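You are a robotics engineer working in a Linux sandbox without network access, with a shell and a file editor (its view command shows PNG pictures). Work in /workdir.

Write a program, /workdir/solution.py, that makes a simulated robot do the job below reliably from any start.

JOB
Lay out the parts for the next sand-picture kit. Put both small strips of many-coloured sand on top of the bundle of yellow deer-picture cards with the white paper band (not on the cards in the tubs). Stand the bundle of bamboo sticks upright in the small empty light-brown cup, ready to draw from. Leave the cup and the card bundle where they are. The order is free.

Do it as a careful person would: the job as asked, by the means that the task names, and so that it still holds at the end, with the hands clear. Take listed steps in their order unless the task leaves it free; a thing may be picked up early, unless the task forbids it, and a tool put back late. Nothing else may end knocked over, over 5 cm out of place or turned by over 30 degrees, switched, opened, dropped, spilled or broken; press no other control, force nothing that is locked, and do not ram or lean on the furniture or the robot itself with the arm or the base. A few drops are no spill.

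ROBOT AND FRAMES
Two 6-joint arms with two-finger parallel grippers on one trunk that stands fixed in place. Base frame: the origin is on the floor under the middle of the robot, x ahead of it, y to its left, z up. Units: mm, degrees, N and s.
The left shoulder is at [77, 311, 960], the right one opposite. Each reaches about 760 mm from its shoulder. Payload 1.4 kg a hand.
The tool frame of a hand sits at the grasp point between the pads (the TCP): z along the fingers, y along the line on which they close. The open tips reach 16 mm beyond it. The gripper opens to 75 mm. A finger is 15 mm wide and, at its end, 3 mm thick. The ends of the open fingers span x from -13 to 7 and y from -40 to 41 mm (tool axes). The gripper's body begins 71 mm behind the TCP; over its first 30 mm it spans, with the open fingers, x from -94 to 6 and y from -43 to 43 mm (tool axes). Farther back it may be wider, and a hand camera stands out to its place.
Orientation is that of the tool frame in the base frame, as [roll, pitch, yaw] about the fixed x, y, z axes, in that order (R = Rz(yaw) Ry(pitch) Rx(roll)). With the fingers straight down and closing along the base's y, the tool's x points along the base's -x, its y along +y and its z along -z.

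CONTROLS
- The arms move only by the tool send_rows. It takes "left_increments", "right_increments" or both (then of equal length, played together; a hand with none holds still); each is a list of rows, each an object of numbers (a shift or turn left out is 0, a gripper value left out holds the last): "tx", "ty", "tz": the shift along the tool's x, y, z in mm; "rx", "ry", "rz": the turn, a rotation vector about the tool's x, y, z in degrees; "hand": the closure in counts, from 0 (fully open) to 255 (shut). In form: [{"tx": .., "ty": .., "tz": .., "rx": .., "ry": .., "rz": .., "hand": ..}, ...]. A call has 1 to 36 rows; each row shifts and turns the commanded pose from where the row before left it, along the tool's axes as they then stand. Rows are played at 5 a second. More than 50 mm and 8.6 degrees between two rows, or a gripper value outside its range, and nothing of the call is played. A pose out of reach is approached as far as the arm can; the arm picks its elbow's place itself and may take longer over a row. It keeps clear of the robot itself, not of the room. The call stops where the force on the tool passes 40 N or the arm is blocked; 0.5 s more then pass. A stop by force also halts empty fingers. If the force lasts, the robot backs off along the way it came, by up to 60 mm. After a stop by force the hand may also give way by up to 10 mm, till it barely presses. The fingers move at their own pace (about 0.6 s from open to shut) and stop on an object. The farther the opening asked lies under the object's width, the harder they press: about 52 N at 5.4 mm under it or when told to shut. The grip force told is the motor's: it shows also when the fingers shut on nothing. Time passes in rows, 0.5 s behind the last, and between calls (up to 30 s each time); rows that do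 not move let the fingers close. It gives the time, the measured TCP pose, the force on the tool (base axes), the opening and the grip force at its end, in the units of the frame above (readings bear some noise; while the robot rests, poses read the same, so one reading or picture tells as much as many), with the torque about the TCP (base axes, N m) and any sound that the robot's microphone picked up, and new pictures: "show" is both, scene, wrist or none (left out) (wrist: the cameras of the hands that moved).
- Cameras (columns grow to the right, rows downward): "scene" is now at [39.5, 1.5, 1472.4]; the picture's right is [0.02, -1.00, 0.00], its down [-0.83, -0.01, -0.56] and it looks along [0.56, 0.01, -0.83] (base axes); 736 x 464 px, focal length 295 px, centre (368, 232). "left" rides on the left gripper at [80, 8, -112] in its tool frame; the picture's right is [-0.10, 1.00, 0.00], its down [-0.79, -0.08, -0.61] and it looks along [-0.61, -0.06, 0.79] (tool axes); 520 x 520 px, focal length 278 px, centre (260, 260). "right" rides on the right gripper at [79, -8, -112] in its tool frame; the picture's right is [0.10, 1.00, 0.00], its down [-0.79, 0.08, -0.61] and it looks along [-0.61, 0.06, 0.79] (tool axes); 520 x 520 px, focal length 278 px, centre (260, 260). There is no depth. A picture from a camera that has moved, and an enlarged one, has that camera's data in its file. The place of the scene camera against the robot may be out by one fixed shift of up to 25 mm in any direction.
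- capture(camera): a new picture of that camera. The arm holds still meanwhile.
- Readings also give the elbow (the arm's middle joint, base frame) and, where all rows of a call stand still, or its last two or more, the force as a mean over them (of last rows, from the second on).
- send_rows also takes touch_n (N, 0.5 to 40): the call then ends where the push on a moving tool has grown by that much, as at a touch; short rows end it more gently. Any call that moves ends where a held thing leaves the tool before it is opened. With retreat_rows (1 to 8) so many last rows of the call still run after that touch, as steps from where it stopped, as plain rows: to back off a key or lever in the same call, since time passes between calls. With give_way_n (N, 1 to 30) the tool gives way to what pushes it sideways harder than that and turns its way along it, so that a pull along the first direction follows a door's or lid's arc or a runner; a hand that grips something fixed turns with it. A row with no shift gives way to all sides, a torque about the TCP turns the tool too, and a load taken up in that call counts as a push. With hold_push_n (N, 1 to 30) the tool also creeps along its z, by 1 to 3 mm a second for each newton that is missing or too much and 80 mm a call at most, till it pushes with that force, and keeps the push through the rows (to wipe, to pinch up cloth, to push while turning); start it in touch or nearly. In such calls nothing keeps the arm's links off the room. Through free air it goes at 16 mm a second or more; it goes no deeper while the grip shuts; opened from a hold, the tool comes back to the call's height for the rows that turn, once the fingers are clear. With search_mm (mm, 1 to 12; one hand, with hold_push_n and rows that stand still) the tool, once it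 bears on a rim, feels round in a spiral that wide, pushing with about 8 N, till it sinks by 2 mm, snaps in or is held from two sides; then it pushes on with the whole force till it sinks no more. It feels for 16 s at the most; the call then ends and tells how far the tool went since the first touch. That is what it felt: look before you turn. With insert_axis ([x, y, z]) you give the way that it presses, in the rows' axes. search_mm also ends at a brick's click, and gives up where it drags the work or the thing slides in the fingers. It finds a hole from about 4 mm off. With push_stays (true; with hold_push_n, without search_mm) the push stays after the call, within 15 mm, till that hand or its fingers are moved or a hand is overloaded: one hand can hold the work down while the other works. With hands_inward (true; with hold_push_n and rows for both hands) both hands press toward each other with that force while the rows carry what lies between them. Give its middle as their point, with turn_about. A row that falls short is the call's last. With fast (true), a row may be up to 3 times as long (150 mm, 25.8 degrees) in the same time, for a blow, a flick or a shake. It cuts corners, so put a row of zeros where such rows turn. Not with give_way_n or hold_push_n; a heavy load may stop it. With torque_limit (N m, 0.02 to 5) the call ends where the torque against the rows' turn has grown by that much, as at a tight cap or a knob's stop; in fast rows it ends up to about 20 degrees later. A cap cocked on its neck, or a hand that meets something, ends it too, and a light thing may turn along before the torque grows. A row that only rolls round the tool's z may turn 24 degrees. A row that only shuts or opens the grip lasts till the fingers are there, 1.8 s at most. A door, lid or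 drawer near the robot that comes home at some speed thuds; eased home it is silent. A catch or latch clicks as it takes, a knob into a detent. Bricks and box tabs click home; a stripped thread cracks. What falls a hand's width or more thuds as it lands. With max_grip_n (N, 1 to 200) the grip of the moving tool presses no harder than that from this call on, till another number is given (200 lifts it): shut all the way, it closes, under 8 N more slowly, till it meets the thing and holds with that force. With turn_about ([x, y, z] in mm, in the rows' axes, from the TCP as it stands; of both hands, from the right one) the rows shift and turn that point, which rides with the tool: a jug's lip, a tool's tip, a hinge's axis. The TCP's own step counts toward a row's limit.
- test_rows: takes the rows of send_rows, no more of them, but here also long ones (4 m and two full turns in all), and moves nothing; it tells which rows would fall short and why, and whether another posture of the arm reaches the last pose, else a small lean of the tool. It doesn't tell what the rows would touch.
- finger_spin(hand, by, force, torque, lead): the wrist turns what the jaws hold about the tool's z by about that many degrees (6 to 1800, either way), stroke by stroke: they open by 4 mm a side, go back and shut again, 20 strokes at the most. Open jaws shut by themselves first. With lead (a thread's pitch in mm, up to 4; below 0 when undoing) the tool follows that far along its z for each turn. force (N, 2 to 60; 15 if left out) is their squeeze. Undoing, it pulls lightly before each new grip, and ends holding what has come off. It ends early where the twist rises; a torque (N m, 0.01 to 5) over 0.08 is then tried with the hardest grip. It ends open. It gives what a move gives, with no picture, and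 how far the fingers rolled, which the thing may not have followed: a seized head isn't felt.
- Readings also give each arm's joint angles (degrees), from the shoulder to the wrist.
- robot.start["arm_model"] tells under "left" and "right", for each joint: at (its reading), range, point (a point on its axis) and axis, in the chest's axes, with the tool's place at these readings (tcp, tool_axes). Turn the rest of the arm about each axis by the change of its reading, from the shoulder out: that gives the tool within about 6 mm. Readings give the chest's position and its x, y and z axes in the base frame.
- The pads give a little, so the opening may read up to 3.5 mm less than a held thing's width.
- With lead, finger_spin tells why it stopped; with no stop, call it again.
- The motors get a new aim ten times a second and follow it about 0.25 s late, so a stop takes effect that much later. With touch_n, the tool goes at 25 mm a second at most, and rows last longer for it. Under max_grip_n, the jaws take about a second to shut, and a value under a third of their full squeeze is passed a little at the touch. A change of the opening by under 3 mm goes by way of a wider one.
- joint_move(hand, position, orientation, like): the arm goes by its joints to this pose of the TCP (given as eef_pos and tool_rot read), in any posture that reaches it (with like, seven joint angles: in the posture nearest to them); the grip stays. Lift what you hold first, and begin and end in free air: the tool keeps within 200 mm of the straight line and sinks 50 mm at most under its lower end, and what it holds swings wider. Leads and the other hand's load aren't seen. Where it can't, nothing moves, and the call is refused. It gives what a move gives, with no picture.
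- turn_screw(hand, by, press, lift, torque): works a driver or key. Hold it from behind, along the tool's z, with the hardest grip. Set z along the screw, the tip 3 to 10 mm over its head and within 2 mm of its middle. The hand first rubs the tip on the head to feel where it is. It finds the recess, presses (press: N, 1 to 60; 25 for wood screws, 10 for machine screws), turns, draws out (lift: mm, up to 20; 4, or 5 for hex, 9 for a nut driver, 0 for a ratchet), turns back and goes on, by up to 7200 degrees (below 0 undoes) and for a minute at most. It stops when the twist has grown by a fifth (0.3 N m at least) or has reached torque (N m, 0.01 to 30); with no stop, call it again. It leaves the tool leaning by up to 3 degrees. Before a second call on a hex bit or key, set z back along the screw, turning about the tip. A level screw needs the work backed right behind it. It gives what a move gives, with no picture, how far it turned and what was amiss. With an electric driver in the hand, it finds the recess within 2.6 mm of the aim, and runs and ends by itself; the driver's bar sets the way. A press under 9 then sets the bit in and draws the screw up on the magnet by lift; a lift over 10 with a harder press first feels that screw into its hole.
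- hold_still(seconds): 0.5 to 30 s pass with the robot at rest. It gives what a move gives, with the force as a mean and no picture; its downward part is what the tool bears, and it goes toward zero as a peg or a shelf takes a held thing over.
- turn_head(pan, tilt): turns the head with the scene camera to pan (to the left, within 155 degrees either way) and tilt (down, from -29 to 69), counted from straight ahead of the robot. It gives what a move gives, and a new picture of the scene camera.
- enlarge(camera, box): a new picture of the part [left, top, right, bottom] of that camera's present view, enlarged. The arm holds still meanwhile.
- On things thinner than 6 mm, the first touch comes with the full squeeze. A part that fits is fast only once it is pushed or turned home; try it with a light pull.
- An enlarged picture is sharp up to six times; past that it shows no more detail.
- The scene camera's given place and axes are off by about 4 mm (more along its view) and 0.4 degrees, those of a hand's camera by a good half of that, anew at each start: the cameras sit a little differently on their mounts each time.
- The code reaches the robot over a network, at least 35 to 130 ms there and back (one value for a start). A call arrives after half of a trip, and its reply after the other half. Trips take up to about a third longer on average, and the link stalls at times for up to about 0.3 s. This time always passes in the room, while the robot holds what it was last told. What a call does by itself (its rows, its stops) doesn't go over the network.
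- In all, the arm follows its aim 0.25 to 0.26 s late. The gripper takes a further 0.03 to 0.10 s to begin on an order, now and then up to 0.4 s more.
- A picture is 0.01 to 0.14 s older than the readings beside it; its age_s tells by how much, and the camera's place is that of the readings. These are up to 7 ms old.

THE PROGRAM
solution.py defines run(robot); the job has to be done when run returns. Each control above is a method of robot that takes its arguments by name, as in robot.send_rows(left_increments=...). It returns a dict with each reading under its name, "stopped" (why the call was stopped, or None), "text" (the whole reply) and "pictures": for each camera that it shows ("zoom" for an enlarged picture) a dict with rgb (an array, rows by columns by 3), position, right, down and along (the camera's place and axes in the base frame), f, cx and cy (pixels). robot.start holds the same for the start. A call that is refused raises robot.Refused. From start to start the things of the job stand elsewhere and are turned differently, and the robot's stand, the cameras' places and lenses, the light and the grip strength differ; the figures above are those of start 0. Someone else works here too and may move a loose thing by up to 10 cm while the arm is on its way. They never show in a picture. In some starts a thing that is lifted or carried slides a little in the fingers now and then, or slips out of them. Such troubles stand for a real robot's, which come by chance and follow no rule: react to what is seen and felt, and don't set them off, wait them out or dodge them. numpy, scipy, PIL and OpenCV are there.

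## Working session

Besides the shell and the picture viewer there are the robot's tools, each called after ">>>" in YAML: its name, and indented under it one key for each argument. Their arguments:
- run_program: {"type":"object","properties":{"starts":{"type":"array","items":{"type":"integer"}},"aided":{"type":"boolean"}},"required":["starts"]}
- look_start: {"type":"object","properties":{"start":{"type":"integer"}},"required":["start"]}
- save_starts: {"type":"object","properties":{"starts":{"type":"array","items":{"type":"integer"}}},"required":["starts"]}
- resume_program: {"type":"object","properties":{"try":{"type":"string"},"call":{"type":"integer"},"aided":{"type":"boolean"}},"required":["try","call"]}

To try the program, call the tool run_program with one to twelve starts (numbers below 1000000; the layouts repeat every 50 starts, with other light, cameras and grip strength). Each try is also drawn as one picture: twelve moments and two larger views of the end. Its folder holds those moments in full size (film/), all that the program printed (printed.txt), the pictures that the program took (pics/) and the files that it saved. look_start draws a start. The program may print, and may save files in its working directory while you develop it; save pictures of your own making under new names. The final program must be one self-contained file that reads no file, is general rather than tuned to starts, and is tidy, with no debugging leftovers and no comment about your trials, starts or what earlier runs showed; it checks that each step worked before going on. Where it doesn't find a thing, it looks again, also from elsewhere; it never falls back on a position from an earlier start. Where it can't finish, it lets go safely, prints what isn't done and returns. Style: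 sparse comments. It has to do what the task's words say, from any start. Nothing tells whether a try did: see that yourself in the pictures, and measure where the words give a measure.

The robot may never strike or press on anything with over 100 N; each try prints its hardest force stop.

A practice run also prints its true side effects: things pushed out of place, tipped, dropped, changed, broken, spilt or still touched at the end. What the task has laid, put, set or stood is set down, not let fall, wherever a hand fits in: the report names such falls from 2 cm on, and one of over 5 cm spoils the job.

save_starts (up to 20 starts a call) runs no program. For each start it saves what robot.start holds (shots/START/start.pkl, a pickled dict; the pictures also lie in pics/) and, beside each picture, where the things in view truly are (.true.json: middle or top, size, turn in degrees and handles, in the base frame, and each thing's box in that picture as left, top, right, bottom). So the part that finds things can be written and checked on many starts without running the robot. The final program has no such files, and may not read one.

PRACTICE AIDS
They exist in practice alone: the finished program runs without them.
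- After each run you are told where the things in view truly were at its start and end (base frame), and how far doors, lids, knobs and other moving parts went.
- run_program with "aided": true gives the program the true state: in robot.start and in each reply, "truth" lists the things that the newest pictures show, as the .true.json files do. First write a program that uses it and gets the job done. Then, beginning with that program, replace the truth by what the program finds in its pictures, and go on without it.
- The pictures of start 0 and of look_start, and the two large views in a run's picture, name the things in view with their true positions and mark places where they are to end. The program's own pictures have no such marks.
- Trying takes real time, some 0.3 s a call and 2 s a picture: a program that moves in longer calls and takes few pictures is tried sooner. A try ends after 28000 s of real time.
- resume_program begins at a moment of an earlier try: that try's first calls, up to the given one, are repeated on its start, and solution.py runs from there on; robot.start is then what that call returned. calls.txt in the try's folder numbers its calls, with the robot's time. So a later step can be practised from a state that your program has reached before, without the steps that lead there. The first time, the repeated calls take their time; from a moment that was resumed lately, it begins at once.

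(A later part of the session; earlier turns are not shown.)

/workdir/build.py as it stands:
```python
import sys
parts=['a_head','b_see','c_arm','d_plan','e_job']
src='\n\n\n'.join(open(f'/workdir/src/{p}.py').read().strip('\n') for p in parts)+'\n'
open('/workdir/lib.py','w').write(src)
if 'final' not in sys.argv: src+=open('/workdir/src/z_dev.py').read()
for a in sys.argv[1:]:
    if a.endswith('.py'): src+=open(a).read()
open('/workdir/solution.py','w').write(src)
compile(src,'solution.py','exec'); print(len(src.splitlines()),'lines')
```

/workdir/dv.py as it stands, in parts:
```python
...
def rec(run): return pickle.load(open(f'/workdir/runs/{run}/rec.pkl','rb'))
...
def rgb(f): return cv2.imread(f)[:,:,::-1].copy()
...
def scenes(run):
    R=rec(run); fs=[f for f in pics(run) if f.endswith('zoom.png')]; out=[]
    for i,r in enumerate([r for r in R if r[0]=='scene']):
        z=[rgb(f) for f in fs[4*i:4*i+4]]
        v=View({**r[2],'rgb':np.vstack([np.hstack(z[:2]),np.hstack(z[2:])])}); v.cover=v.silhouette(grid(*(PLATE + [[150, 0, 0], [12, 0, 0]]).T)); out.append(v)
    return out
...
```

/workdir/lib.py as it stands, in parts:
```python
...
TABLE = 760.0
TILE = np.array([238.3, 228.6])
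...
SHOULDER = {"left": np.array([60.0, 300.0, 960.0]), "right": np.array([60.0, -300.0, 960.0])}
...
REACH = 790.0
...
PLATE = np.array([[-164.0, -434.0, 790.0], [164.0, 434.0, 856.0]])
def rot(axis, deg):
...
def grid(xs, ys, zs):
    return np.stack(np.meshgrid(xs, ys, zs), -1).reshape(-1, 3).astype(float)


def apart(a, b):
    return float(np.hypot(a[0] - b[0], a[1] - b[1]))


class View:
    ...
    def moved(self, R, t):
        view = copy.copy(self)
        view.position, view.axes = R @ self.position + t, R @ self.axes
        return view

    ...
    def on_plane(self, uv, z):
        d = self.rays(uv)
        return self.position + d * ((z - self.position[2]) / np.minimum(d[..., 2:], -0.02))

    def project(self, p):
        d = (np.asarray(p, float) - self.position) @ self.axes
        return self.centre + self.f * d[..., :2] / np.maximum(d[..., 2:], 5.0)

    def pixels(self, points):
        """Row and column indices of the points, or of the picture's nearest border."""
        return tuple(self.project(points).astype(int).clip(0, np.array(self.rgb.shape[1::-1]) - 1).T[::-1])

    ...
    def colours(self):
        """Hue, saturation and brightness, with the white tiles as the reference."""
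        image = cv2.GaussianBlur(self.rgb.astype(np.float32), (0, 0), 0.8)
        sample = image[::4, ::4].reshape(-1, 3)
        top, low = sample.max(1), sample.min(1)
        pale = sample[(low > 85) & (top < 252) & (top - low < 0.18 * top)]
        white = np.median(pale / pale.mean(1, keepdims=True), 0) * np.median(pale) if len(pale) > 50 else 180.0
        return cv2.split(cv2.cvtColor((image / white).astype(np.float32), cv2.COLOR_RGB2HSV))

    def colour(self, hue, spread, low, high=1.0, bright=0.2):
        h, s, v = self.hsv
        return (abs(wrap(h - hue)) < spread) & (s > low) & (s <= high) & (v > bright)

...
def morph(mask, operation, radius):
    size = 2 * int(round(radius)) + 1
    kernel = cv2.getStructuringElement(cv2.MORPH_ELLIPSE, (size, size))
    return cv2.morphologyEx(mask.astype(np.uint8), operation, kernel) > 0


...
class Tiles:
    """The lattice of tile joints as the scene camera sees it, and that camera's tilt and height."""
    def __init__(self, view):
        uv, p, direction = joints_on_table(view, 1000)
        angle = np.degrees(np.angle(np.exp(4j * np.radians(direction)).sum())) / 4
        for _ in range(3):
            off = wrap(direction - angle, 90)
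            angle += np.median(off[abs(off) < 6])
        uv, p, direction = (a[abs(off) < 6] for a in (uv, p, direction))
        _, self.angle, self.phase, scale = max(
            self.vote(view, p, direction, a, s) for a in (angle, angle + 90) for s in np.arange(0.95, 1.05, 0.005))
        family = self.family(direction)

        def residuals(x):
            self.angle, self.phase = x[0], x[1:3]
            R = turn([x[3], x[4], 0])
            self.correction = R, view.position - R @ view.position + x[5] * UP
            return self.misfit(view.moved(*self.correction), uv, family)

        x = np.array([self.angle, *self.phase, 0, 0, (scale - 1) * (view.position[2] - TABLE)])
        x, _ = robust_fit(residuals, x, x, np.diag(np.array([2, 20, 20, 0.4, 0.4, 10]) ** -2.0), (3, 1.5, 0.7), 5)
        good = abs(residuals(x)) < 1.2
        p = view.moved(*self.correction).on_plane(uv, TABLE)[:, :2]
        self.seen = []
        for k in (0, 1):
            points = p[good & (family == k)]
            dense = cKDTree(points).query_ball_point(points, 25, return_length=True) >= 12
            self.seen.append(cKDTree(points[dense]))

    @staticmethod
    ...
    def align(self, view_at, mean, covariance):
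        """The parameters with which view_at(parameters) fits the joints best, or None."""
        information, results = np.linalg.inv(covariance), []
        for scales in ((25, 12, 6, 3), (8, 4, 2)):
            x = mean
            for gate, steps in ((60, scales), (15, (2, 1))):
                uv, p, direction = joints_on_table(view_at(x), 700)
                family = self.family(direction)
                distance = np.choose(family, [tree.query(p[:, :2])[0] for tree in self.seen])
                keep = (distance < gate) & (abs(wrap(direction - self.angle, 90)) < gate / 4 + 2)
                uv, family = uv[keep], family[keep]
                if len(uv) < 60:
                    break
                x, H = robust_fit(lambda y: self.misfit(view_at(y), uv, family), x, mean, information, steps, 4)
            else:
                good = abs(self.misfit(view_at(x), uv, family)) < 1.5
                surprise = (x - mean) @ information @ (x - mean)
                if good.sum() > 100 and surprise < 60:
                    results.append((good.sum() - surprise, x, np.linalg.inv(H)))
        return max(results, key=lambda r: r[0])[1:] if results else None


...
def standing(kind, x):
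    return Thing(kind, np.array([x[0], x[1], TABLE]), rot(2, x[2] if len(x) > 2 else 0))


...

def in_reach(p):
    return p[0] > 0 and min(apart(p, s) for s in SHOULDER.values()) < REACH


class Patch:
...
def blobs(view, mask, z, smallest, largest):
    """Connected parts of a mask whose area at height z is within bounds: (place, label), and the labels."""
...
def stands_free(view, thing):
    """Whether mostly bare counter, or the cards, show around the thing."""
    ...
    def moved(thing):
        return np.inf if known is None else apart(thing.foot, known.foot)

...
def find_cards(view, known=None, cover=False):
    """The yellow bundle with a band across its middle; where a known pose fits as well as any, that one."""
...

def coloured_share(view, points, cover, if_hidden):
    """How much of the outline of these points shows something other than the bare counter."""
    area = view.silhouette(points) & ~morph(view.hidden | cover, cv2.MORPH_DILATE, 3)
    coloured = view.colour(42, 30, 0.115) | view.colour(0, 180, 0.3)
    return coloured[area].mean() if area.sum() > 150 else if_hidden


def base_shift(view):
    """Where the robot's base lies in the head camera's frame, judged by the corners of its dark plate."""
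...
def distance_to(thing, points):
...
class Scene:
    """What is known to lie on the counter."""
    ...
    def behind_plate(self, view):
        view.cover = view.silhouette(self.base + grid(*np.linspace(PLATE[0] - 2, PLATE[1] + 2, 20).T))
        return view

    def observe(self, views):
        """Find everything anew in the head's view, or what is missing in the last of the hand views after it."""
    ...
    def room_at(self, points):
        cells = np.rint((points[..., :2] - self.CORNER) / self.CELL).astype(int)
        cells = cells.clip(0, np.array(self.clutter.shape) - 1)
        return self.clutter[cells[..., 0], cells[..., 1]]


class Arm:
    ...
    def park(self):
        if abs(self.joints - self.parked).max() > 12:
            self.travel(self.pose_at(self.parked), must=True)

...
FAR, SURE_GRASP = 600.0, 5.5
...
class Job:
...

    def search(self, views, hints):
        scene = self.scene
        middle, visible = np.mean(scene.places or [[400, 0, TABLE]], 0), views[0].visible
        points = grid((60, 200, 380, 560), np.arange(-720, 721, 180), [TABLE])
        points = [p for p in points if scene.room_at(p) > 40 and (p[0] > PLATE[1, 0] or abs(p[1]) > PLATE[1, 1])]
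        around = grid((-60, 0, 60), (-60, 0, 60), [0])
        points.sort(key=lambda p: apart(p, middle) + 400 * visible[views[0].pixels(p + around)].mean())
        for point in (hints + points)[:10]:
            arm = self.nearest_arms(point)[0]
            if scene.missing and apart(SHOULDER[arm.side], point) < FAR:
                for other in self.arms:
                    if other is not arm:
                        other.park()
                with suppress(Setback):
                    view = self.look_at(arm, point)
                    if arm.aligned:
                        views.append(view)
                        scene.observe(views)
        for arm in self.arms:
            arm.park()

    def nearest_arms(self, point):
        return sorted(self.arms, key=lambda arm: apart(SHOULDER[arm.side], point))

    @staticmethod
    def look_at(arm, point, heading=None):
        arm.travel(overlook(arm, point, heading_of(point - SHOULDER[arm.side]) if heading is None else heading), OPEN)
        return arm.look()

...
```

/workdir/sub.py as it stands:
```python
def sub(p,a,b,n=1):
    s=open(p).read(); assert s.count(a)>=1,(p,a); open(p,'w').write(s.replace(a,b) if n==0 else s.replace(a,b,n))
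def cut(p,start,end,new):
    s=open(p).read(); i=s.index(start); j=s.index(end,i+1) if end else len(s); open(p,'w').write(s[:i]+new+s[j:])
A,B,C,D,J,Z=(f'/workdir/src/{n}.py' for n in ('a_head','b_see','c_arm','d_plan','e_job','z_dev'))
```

View /workdir/v/a.png

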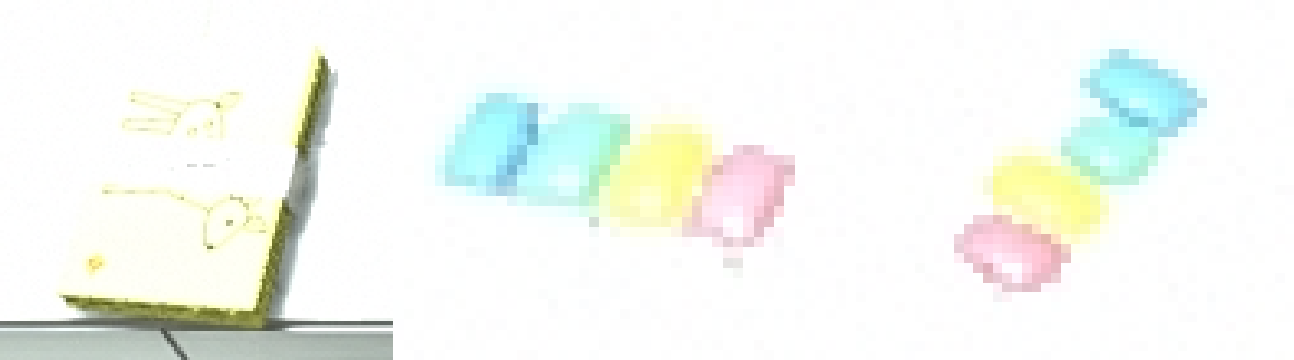

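```bash
cd /workdir && cat > e8.py <<'E'
from sub import *
sub(B,'''        white = np.median(pale / pale.mean(1, keepdims=True), 0) * np.median(pale) if len(pale) > 50 else 180.0
        return cv2.split(cv2.cvtColor((image / white).astype(np.float32), cv2.COLOR_RGB2HSV))
''','''        white = np.median(pale / pale.mean(1, keepdims=True), 0) * np.median(pale) if len(pale) > 50 else 180.0
        balanced = np.minimum(image / white, 255 / np.max(white))
        return cv2.split(cv2.cvtColor(balanced.astype(np.float32), cv2.COLOR_RGB2HSV))
''')
sub(B,'''        p = view.moved(*self.correction).on_plane(uv, TABLE)[:, :2]
        self.seen = []
        for k in (0, 1):
            points = p[good & (family == k)]
            dense = cKDTree(points).query_ball_point(points, 25, return_length=True) >= 12
            self.seen.append(cKDTree(points[dense]))
''','''        corrected, self.known = view.moved(*self.correction), []
        for k in (0, 1):
            points = corrected.on_plane(uv[good & (family == k)], TABLE)[:, :2]
            dense = cKDTree(points).query_ball_point(points, 25, return_length=True) >= 12
            self.known.append(cKDTree(np.vstack([points[dense], self.washed_out(corrected, k)])))

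    def washed_out(self, view, family):
        """Points along the joints where the picture is too bright to show them."""
        steps = [np.arange(-1100, 1100, 5.0)] * 2
        steps[family] = self.phase[family] + TILE[family] * np.arange(-5, 6)
        points = grid(*steps, [TABLE]) @ rot(2, self.angle).T
        glare = np.pad(cv2.medianBlur(view.rgb.min(2), 9)[1:-1, 1:-1] > 247, 1)
        return points[glare[view.pixels(points)] & (points[:, 0] > PLATE[1, 0] + 30), :2]
''')
sub(B,'for tree in self.seen]','for tree in self.known]')
sub(B,'''def coloured_share(''','''def lone_patches(view):
    """Places of yellow or brown patches on the bare counter, whatever they may be."""
    parts, _ = blobs(view, morph(view.colour(42, 30, 0.2), cv2.MORPH_CLOSE, 4), TABLE + 10, 40, 16000)
    return [p for p, _ in parts if stands_free(view, standing("cards", p[:2]))]


def coloured_share(''')
cut(J,'    def search(','    def nearest_arms(','''    def search(self, views, hints):
        """Look where the missing things last were, at what the head cannot make out, and then around."""
        scene, head = self.scene, views[0]
        middle, visible = np.mean(scene.places or [[400, 0, TABLE]], 0), head.visible
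        patches = [p for p in lone_patches(head) if all(distance_to(t, p[None])[0] > 20 for t in scene.things)]
        points = grid((60, 200, 380, 560), np.arange(-720, 721, 180), [TABLE])
        points = [p for p in points if scene.room_at(p) > 40 and (p[0] > PLATE[1, 0] or abs(p[1]) > PLATE[1, 1])]
        around = grid((-60, 0, 60), (-60, 0, 60), [0])
        points.sort(key=lambda p: apart(p, middle) + 400 * visible[head.pixels(p + around)].mean())
        points = hints + sorted(patches, key=lambda p: apart(p, middle)) + [p for p in points if in_reach(p, FAR)][:14]
        while points and scene.missing:
            point = points.pop(0)
            arm, other = self.nearest_arms(point)
            other.park()
            with suppress(Setback):
                view = self.look_at(arm, point)
                if arm.aligned:
                    views.append(view)
                    scene.observe(views)
                    points = [p for p in points if apart(p, point) > 40]
        for arm in self.arms:
            arm.park()

''')
sub(B,'''def in_reach(p):
    return p[0] > 0 and min(apart(p, s) for s in SHOULDER.values()) < REACH''','''def in_reach(p, reach=REACH):
    return p[0] > 0 and min(apart(p, s) for s in SHOULDER.values()) < reach''')
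E
python3 e8.py && python3 build.py && cat > t48.py <<'E'
from dv import *
from multiprocessing import Pool
def work(run):
    S=scenes(run); v=S[0]; sc=Scene(); sc.base=base_shift(v); sc.behind_plate(v); sc.observe([v]); t=Tiles(v)
    P=[p for p in lone_patches(v) if all(distance_to(x, p[None])[0] > 20 for x in sc.things)]
    return run,sc.missing,[p[:2].round().tolist() for p in P],[len(t.washed_out(v,k)) for k in (0,1)]
if __name__=='__main__':
    runs=[r.split('/')[1] for r in sorted(glob.glob('runs/0[235][3592]_start*/rec.pkl'))]
    with Pool(2) as p:
        res=p.map(work,runs)
    print(len(res))
    for r in res:
        if r[1] or r[2] or sum(r[3]): print(*r)
E
python3 t48.py
```

```text
1647 lines
70
022_start10 [] [[778.0, 96.0]] [170, 211]
022_start16 [] [[252.0, 108.0], [278.0, -63.0]] [0, 0]
022_start2 [] [[845.0, -253.0], [762.0, 98.0]] [0, 0]
022_start21 [] [[783.0, 105.0]] [0, 0]
022_start24 [] [[787.0, 102.0]] [7, 4]
022_start7 [] [[810.0, 112.0], [190.0, -26.0], [203.0, -487.0], [199.0, -658.0], [184.0, 66.0]] [0, 0]
023_start11 [] [[237.0, 121.0], [219.0, 115.0]] [146, 234]
023_start14 [] [[803.0, 115.0], [182.0, -4.0], [201.0, -107.0], [193.0, -422.0], [193.0, -484.0], [187.0, -587.0], [196.0, -536.0]] [0, 0]
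023_start18 [] [[777.0, 126.0]] [0, 0]
023_start2 [] [[846.0, -252.0], [762.0, 98.0]] [0, 0]
023_start24 [] [[787.0, 103.0]] [7, 5]
025_start101 [] [[810.0, 498.0], [483.0, 692.0], [569.0, -280.0], [353.0, -80.0], [202.0, 85.0]] [0, 0]
025_start104 [] [[174.0, -590.0]] [0, 0]
025_start105 [] [[825.0, 480.0], [527.0, 655.0], [609.0, -301.0], [352.0, -73.0], [266.0, 54.0], [231.0, 63.0], [240.0, 19.0]] [0, 0]
025_start107 [] [[190.0, 4.0], [206.0, -113.0], [206.0, -176.0], [198.0, -488.0], [194.0, -589.0], [186.0, -152.0], [186.0, -379.0]] [0, 0]
025_start108 [] [[837.0, -253.0]] [0, 0]
025_start110 [] [[837.0, -237.0], [752.0, 112.0]] [0, 0]
025_start111 [] [[229.0, 120.0], [249.0, 8.0]] [0, 0]
029_start112 [] [[835.0, -240.0], [754.0, 110.0]] [0, 0]
029_start113 [] [[789.0, 104.0]] [0, 0]
029_start115 [] [[782.0, 131.0]] [0, 0]
029_start118 [] [[778.0, 98.0]] [0, 0]
029_start119 [] [[199.0, -92.0], [213.0, -162.0], [213.0, -198.0], [213.0, -233.0], [195.0, -357.0], [207.0, -533.0], [210.0, -592.0], [206.0, -665.0], [193.0, -207.0], [191.0, -594.0], [179.0, -558.0]] [0, 0]
029_start121 [] [[776.0, 131.0]] [0, 0]
029_start122 [] [[832.0, -245.0]] [0, 0]
029_start123 [] [[204.0, -29.0], [218.0, -519.0], [218.0, -166.0], [198.0, -179.0]] [0, 0]
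029_start124 [] [[787.0, 112.0]] [0, 0]
032_start126 [] [[727.0, 333.0], [487.0, -296.0]] [0, 0]
032_start127 [] [[239.0, 65.0], [268.0, -74.0]] [9, 27]
032_start128 [] [[780.0, 101.0]] [0, 0]
032_start129 [] [[811.0, 189.0], [196.0, -542.0], [207.0, -79.0], [204.0, -368.0], [203.0, -449.0], [206.0, -509.0], [186.0, -60.0]] [0, 0]
032_start154 [] [[789.0, 222.0]] [0, 0]
032_start156 [] [[825.0, -240.0], [145.0, -658.0]] [0, 0]
032_start157 ['cards'] [[462.0, 14.0], [392.0, 40.0], [227.0, -78.0], [218.0, -547.0], [228.0, -151.0], [228.0, -241.0], [207.0, -129.0], [207.0, -70.0]] [0, 0]
032_start164 [] [[820.0, 103.0], [211.0, -506.0], [212.0, -633.0], [199.0, -86.0], [215.0, -133.0], [216.0, -187.0], [212.0, -392.0], [216.0, -576.0], [197.0, -565.0]] [0, 0]
032_start170 [] [[803.0, 99.0], [193.0, -500.0], [188.0, -598.0], [184.0, -665.0], [184.0, -67.0], [185.0, -92.0], [177.0, -559.0]] [0, 0]
032_start172 [] [[837.0, -224.0], [751.0, 124.0]] [0, 0]
032_start173 [] [[209.0, -19.0], [223.0, -167.0], [223.0, -266.0], [222.0, -325.0], [211.0, -351.0], [218.0, -510.0], [207.0, -254.0], [202.0, -186.0]] [0, 0]
033_start158 [] [[182.0, -516.0], [171.0, -556.0]] [0, 0]
033_start159 [] [[779.0, 92.0]] [0, 0]
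033_start160 [] [[843.0, -223.0], [764.0, 125.0]] [0, 0]
033_start161 [] [[254.0, -66.0]] [4, 24]
039_start57 ['cards'] [[824.0, 127.0], [451.0, 41.0], [381.0, 67.0], [204.0, -38.0]] [0, 0]
039_start60 [] [[769.0, 99.0]] [0, 0]
039_start70 [] [[210.0, -90.0], [222.0, -152.0], [218.0, -505.0], [220.0, -640.0], [202.0, -71.0], [201.0, -152.0]] [0, 0]
039_start84 [] [[790.0, 119.0]] [0, 0]
039_start87 [] [[797.0, 111.0], [197.0, -492.0], [185.0, -88.0], [190.0, -661.0], [178.0, -63.0]] [0, 0]
039_start91 [] [[841.0, -187.0], [760.0, 159.0], [159.0, -623.0]] [0, 0]
039_start92 [] [[206.0, -528.0], [204.0, -700.0], [193.0, -49.0], [209.0, -120.0]] [0, 0]
053_start1004 [] [[783.0, 221.0]] [0, 0]
053_start1013 [] [[761.0, 96.0]] [385, 495]
053_start1019 [] [[193.0, -44.0], [194.0, -364.0], [204.0, -702.0], [209.0, -228.0]] [260, 379]
053_start1033 [] [[783.0, 184.0]] [184, 182]
053_start1047 [] [[764.0, 413.0], [454.0, 608.0], [578.0, -371.0], [308.0, -113.0], [233.0, -54.0]] [0, 0]
053_start1064 [] [[218.0, -53.0], [231.0, -150.0], [232.0, -439.0], [227.0, -504.0], [222.0, -608.0], [209.0, 66.0]] [0, 3]
053_start1078 [] [[829.0, -237.0], [749.0, 110.0]] [0, 0]
053_start217 ['cards', 'cup', 'strip', 'strip'] [[636.0, -15.0], [590.0, 248.0], [482.0, -130.0], [409.0, 190.0], [330.0, 221.0], [274.0, -603.0], [278.0, 78.0], [237.0, 69.0], [211.0, 40.0]] [1012, 970]
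```

```bash
cd /workdir && grep -a "find_cards" runs/039_start57/log.txt | cut -c1-120; cat > t49.py <<'E'
from dv import *
import lib
ims=[]
b0=lib.best
def best(view,things,*a):
    print('  cands',[(t.foot[:2].round().tolist(),round(t.heading),round(t.score,2),round(t.seen,2),stands_free(view,t)) for t in things]); return b0(view,things,*a)
lib.best=best
for run in ('039_start57','032_start157'):
    v=scenes(run)[0]; sc=Scene(); sc.base=base_shift(v); sc.behind_plate(v); print(run,find_cards(v))
    u,w=v.project(np.array([420,45,780.])).astype(int); box=np.s_[w-80:w+80,u-80:u+80]
    m=v.colour(59, 13, 0.16, bright=0.12)
    ims+=[cv2.resize(x,None,fx=2,fy=2,interpolation=cv2.INTER_NEAREST) for x in (v.rgb[box][:,:,::-1],np.dstack([m[box]*255]*3).astype(np.uint8))]
cv2.imwrite('v/a.png',np.hstack(ims))
E
python3 t49.py
```

```text
     find_cards None 0.4s
     find_cards cards [414.9  55.2 760. ] h160 z[  0.   0. 100.] sc0.93 seen0.18 0.1s
     find_cards cards [412.5  53.8 760. ] h159 z[  0.   0. 100.] sc0.87 seen1.03 0.4s
     find_cards cards [413.2  53.2 760. ] h159 z[  0.   0. 100.] sc1.01 seen0.85 0.2s
     find_cards cards [414.4  56.3 760. ] h159 z[  0.   0. 100.] sc0.99 seen1.03 0.3s
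     find_cards cards [414.   54.7 760. ] h159 z[  0.   0. 100.] sc1.02 seen0.85 0.3s
     find_cards cards [414.5  56.3 760. ] h159 z[  0.   0. 100.] sc0.99 seen1.03 0.5s
  cands [([413.0, 55.0], 158, np.float64(0.83), np.float64(1.02), np.True_), ([413.0, 55.0], 158, np.float64(0.83), np.float64(1.02), np.True_)]
039_start57 None
  cands [([424.0, 26.0], 159, np.float64(0.83), np.float64(1.03), np.True_), ([424.0, 26.0], -21, np.float64(0.83), np.float64(1.03), np.True_), ([424.0, 26.0], 159, np.float64(0.83), np.float64(1.03), np.True_)]
032_start157 None
```

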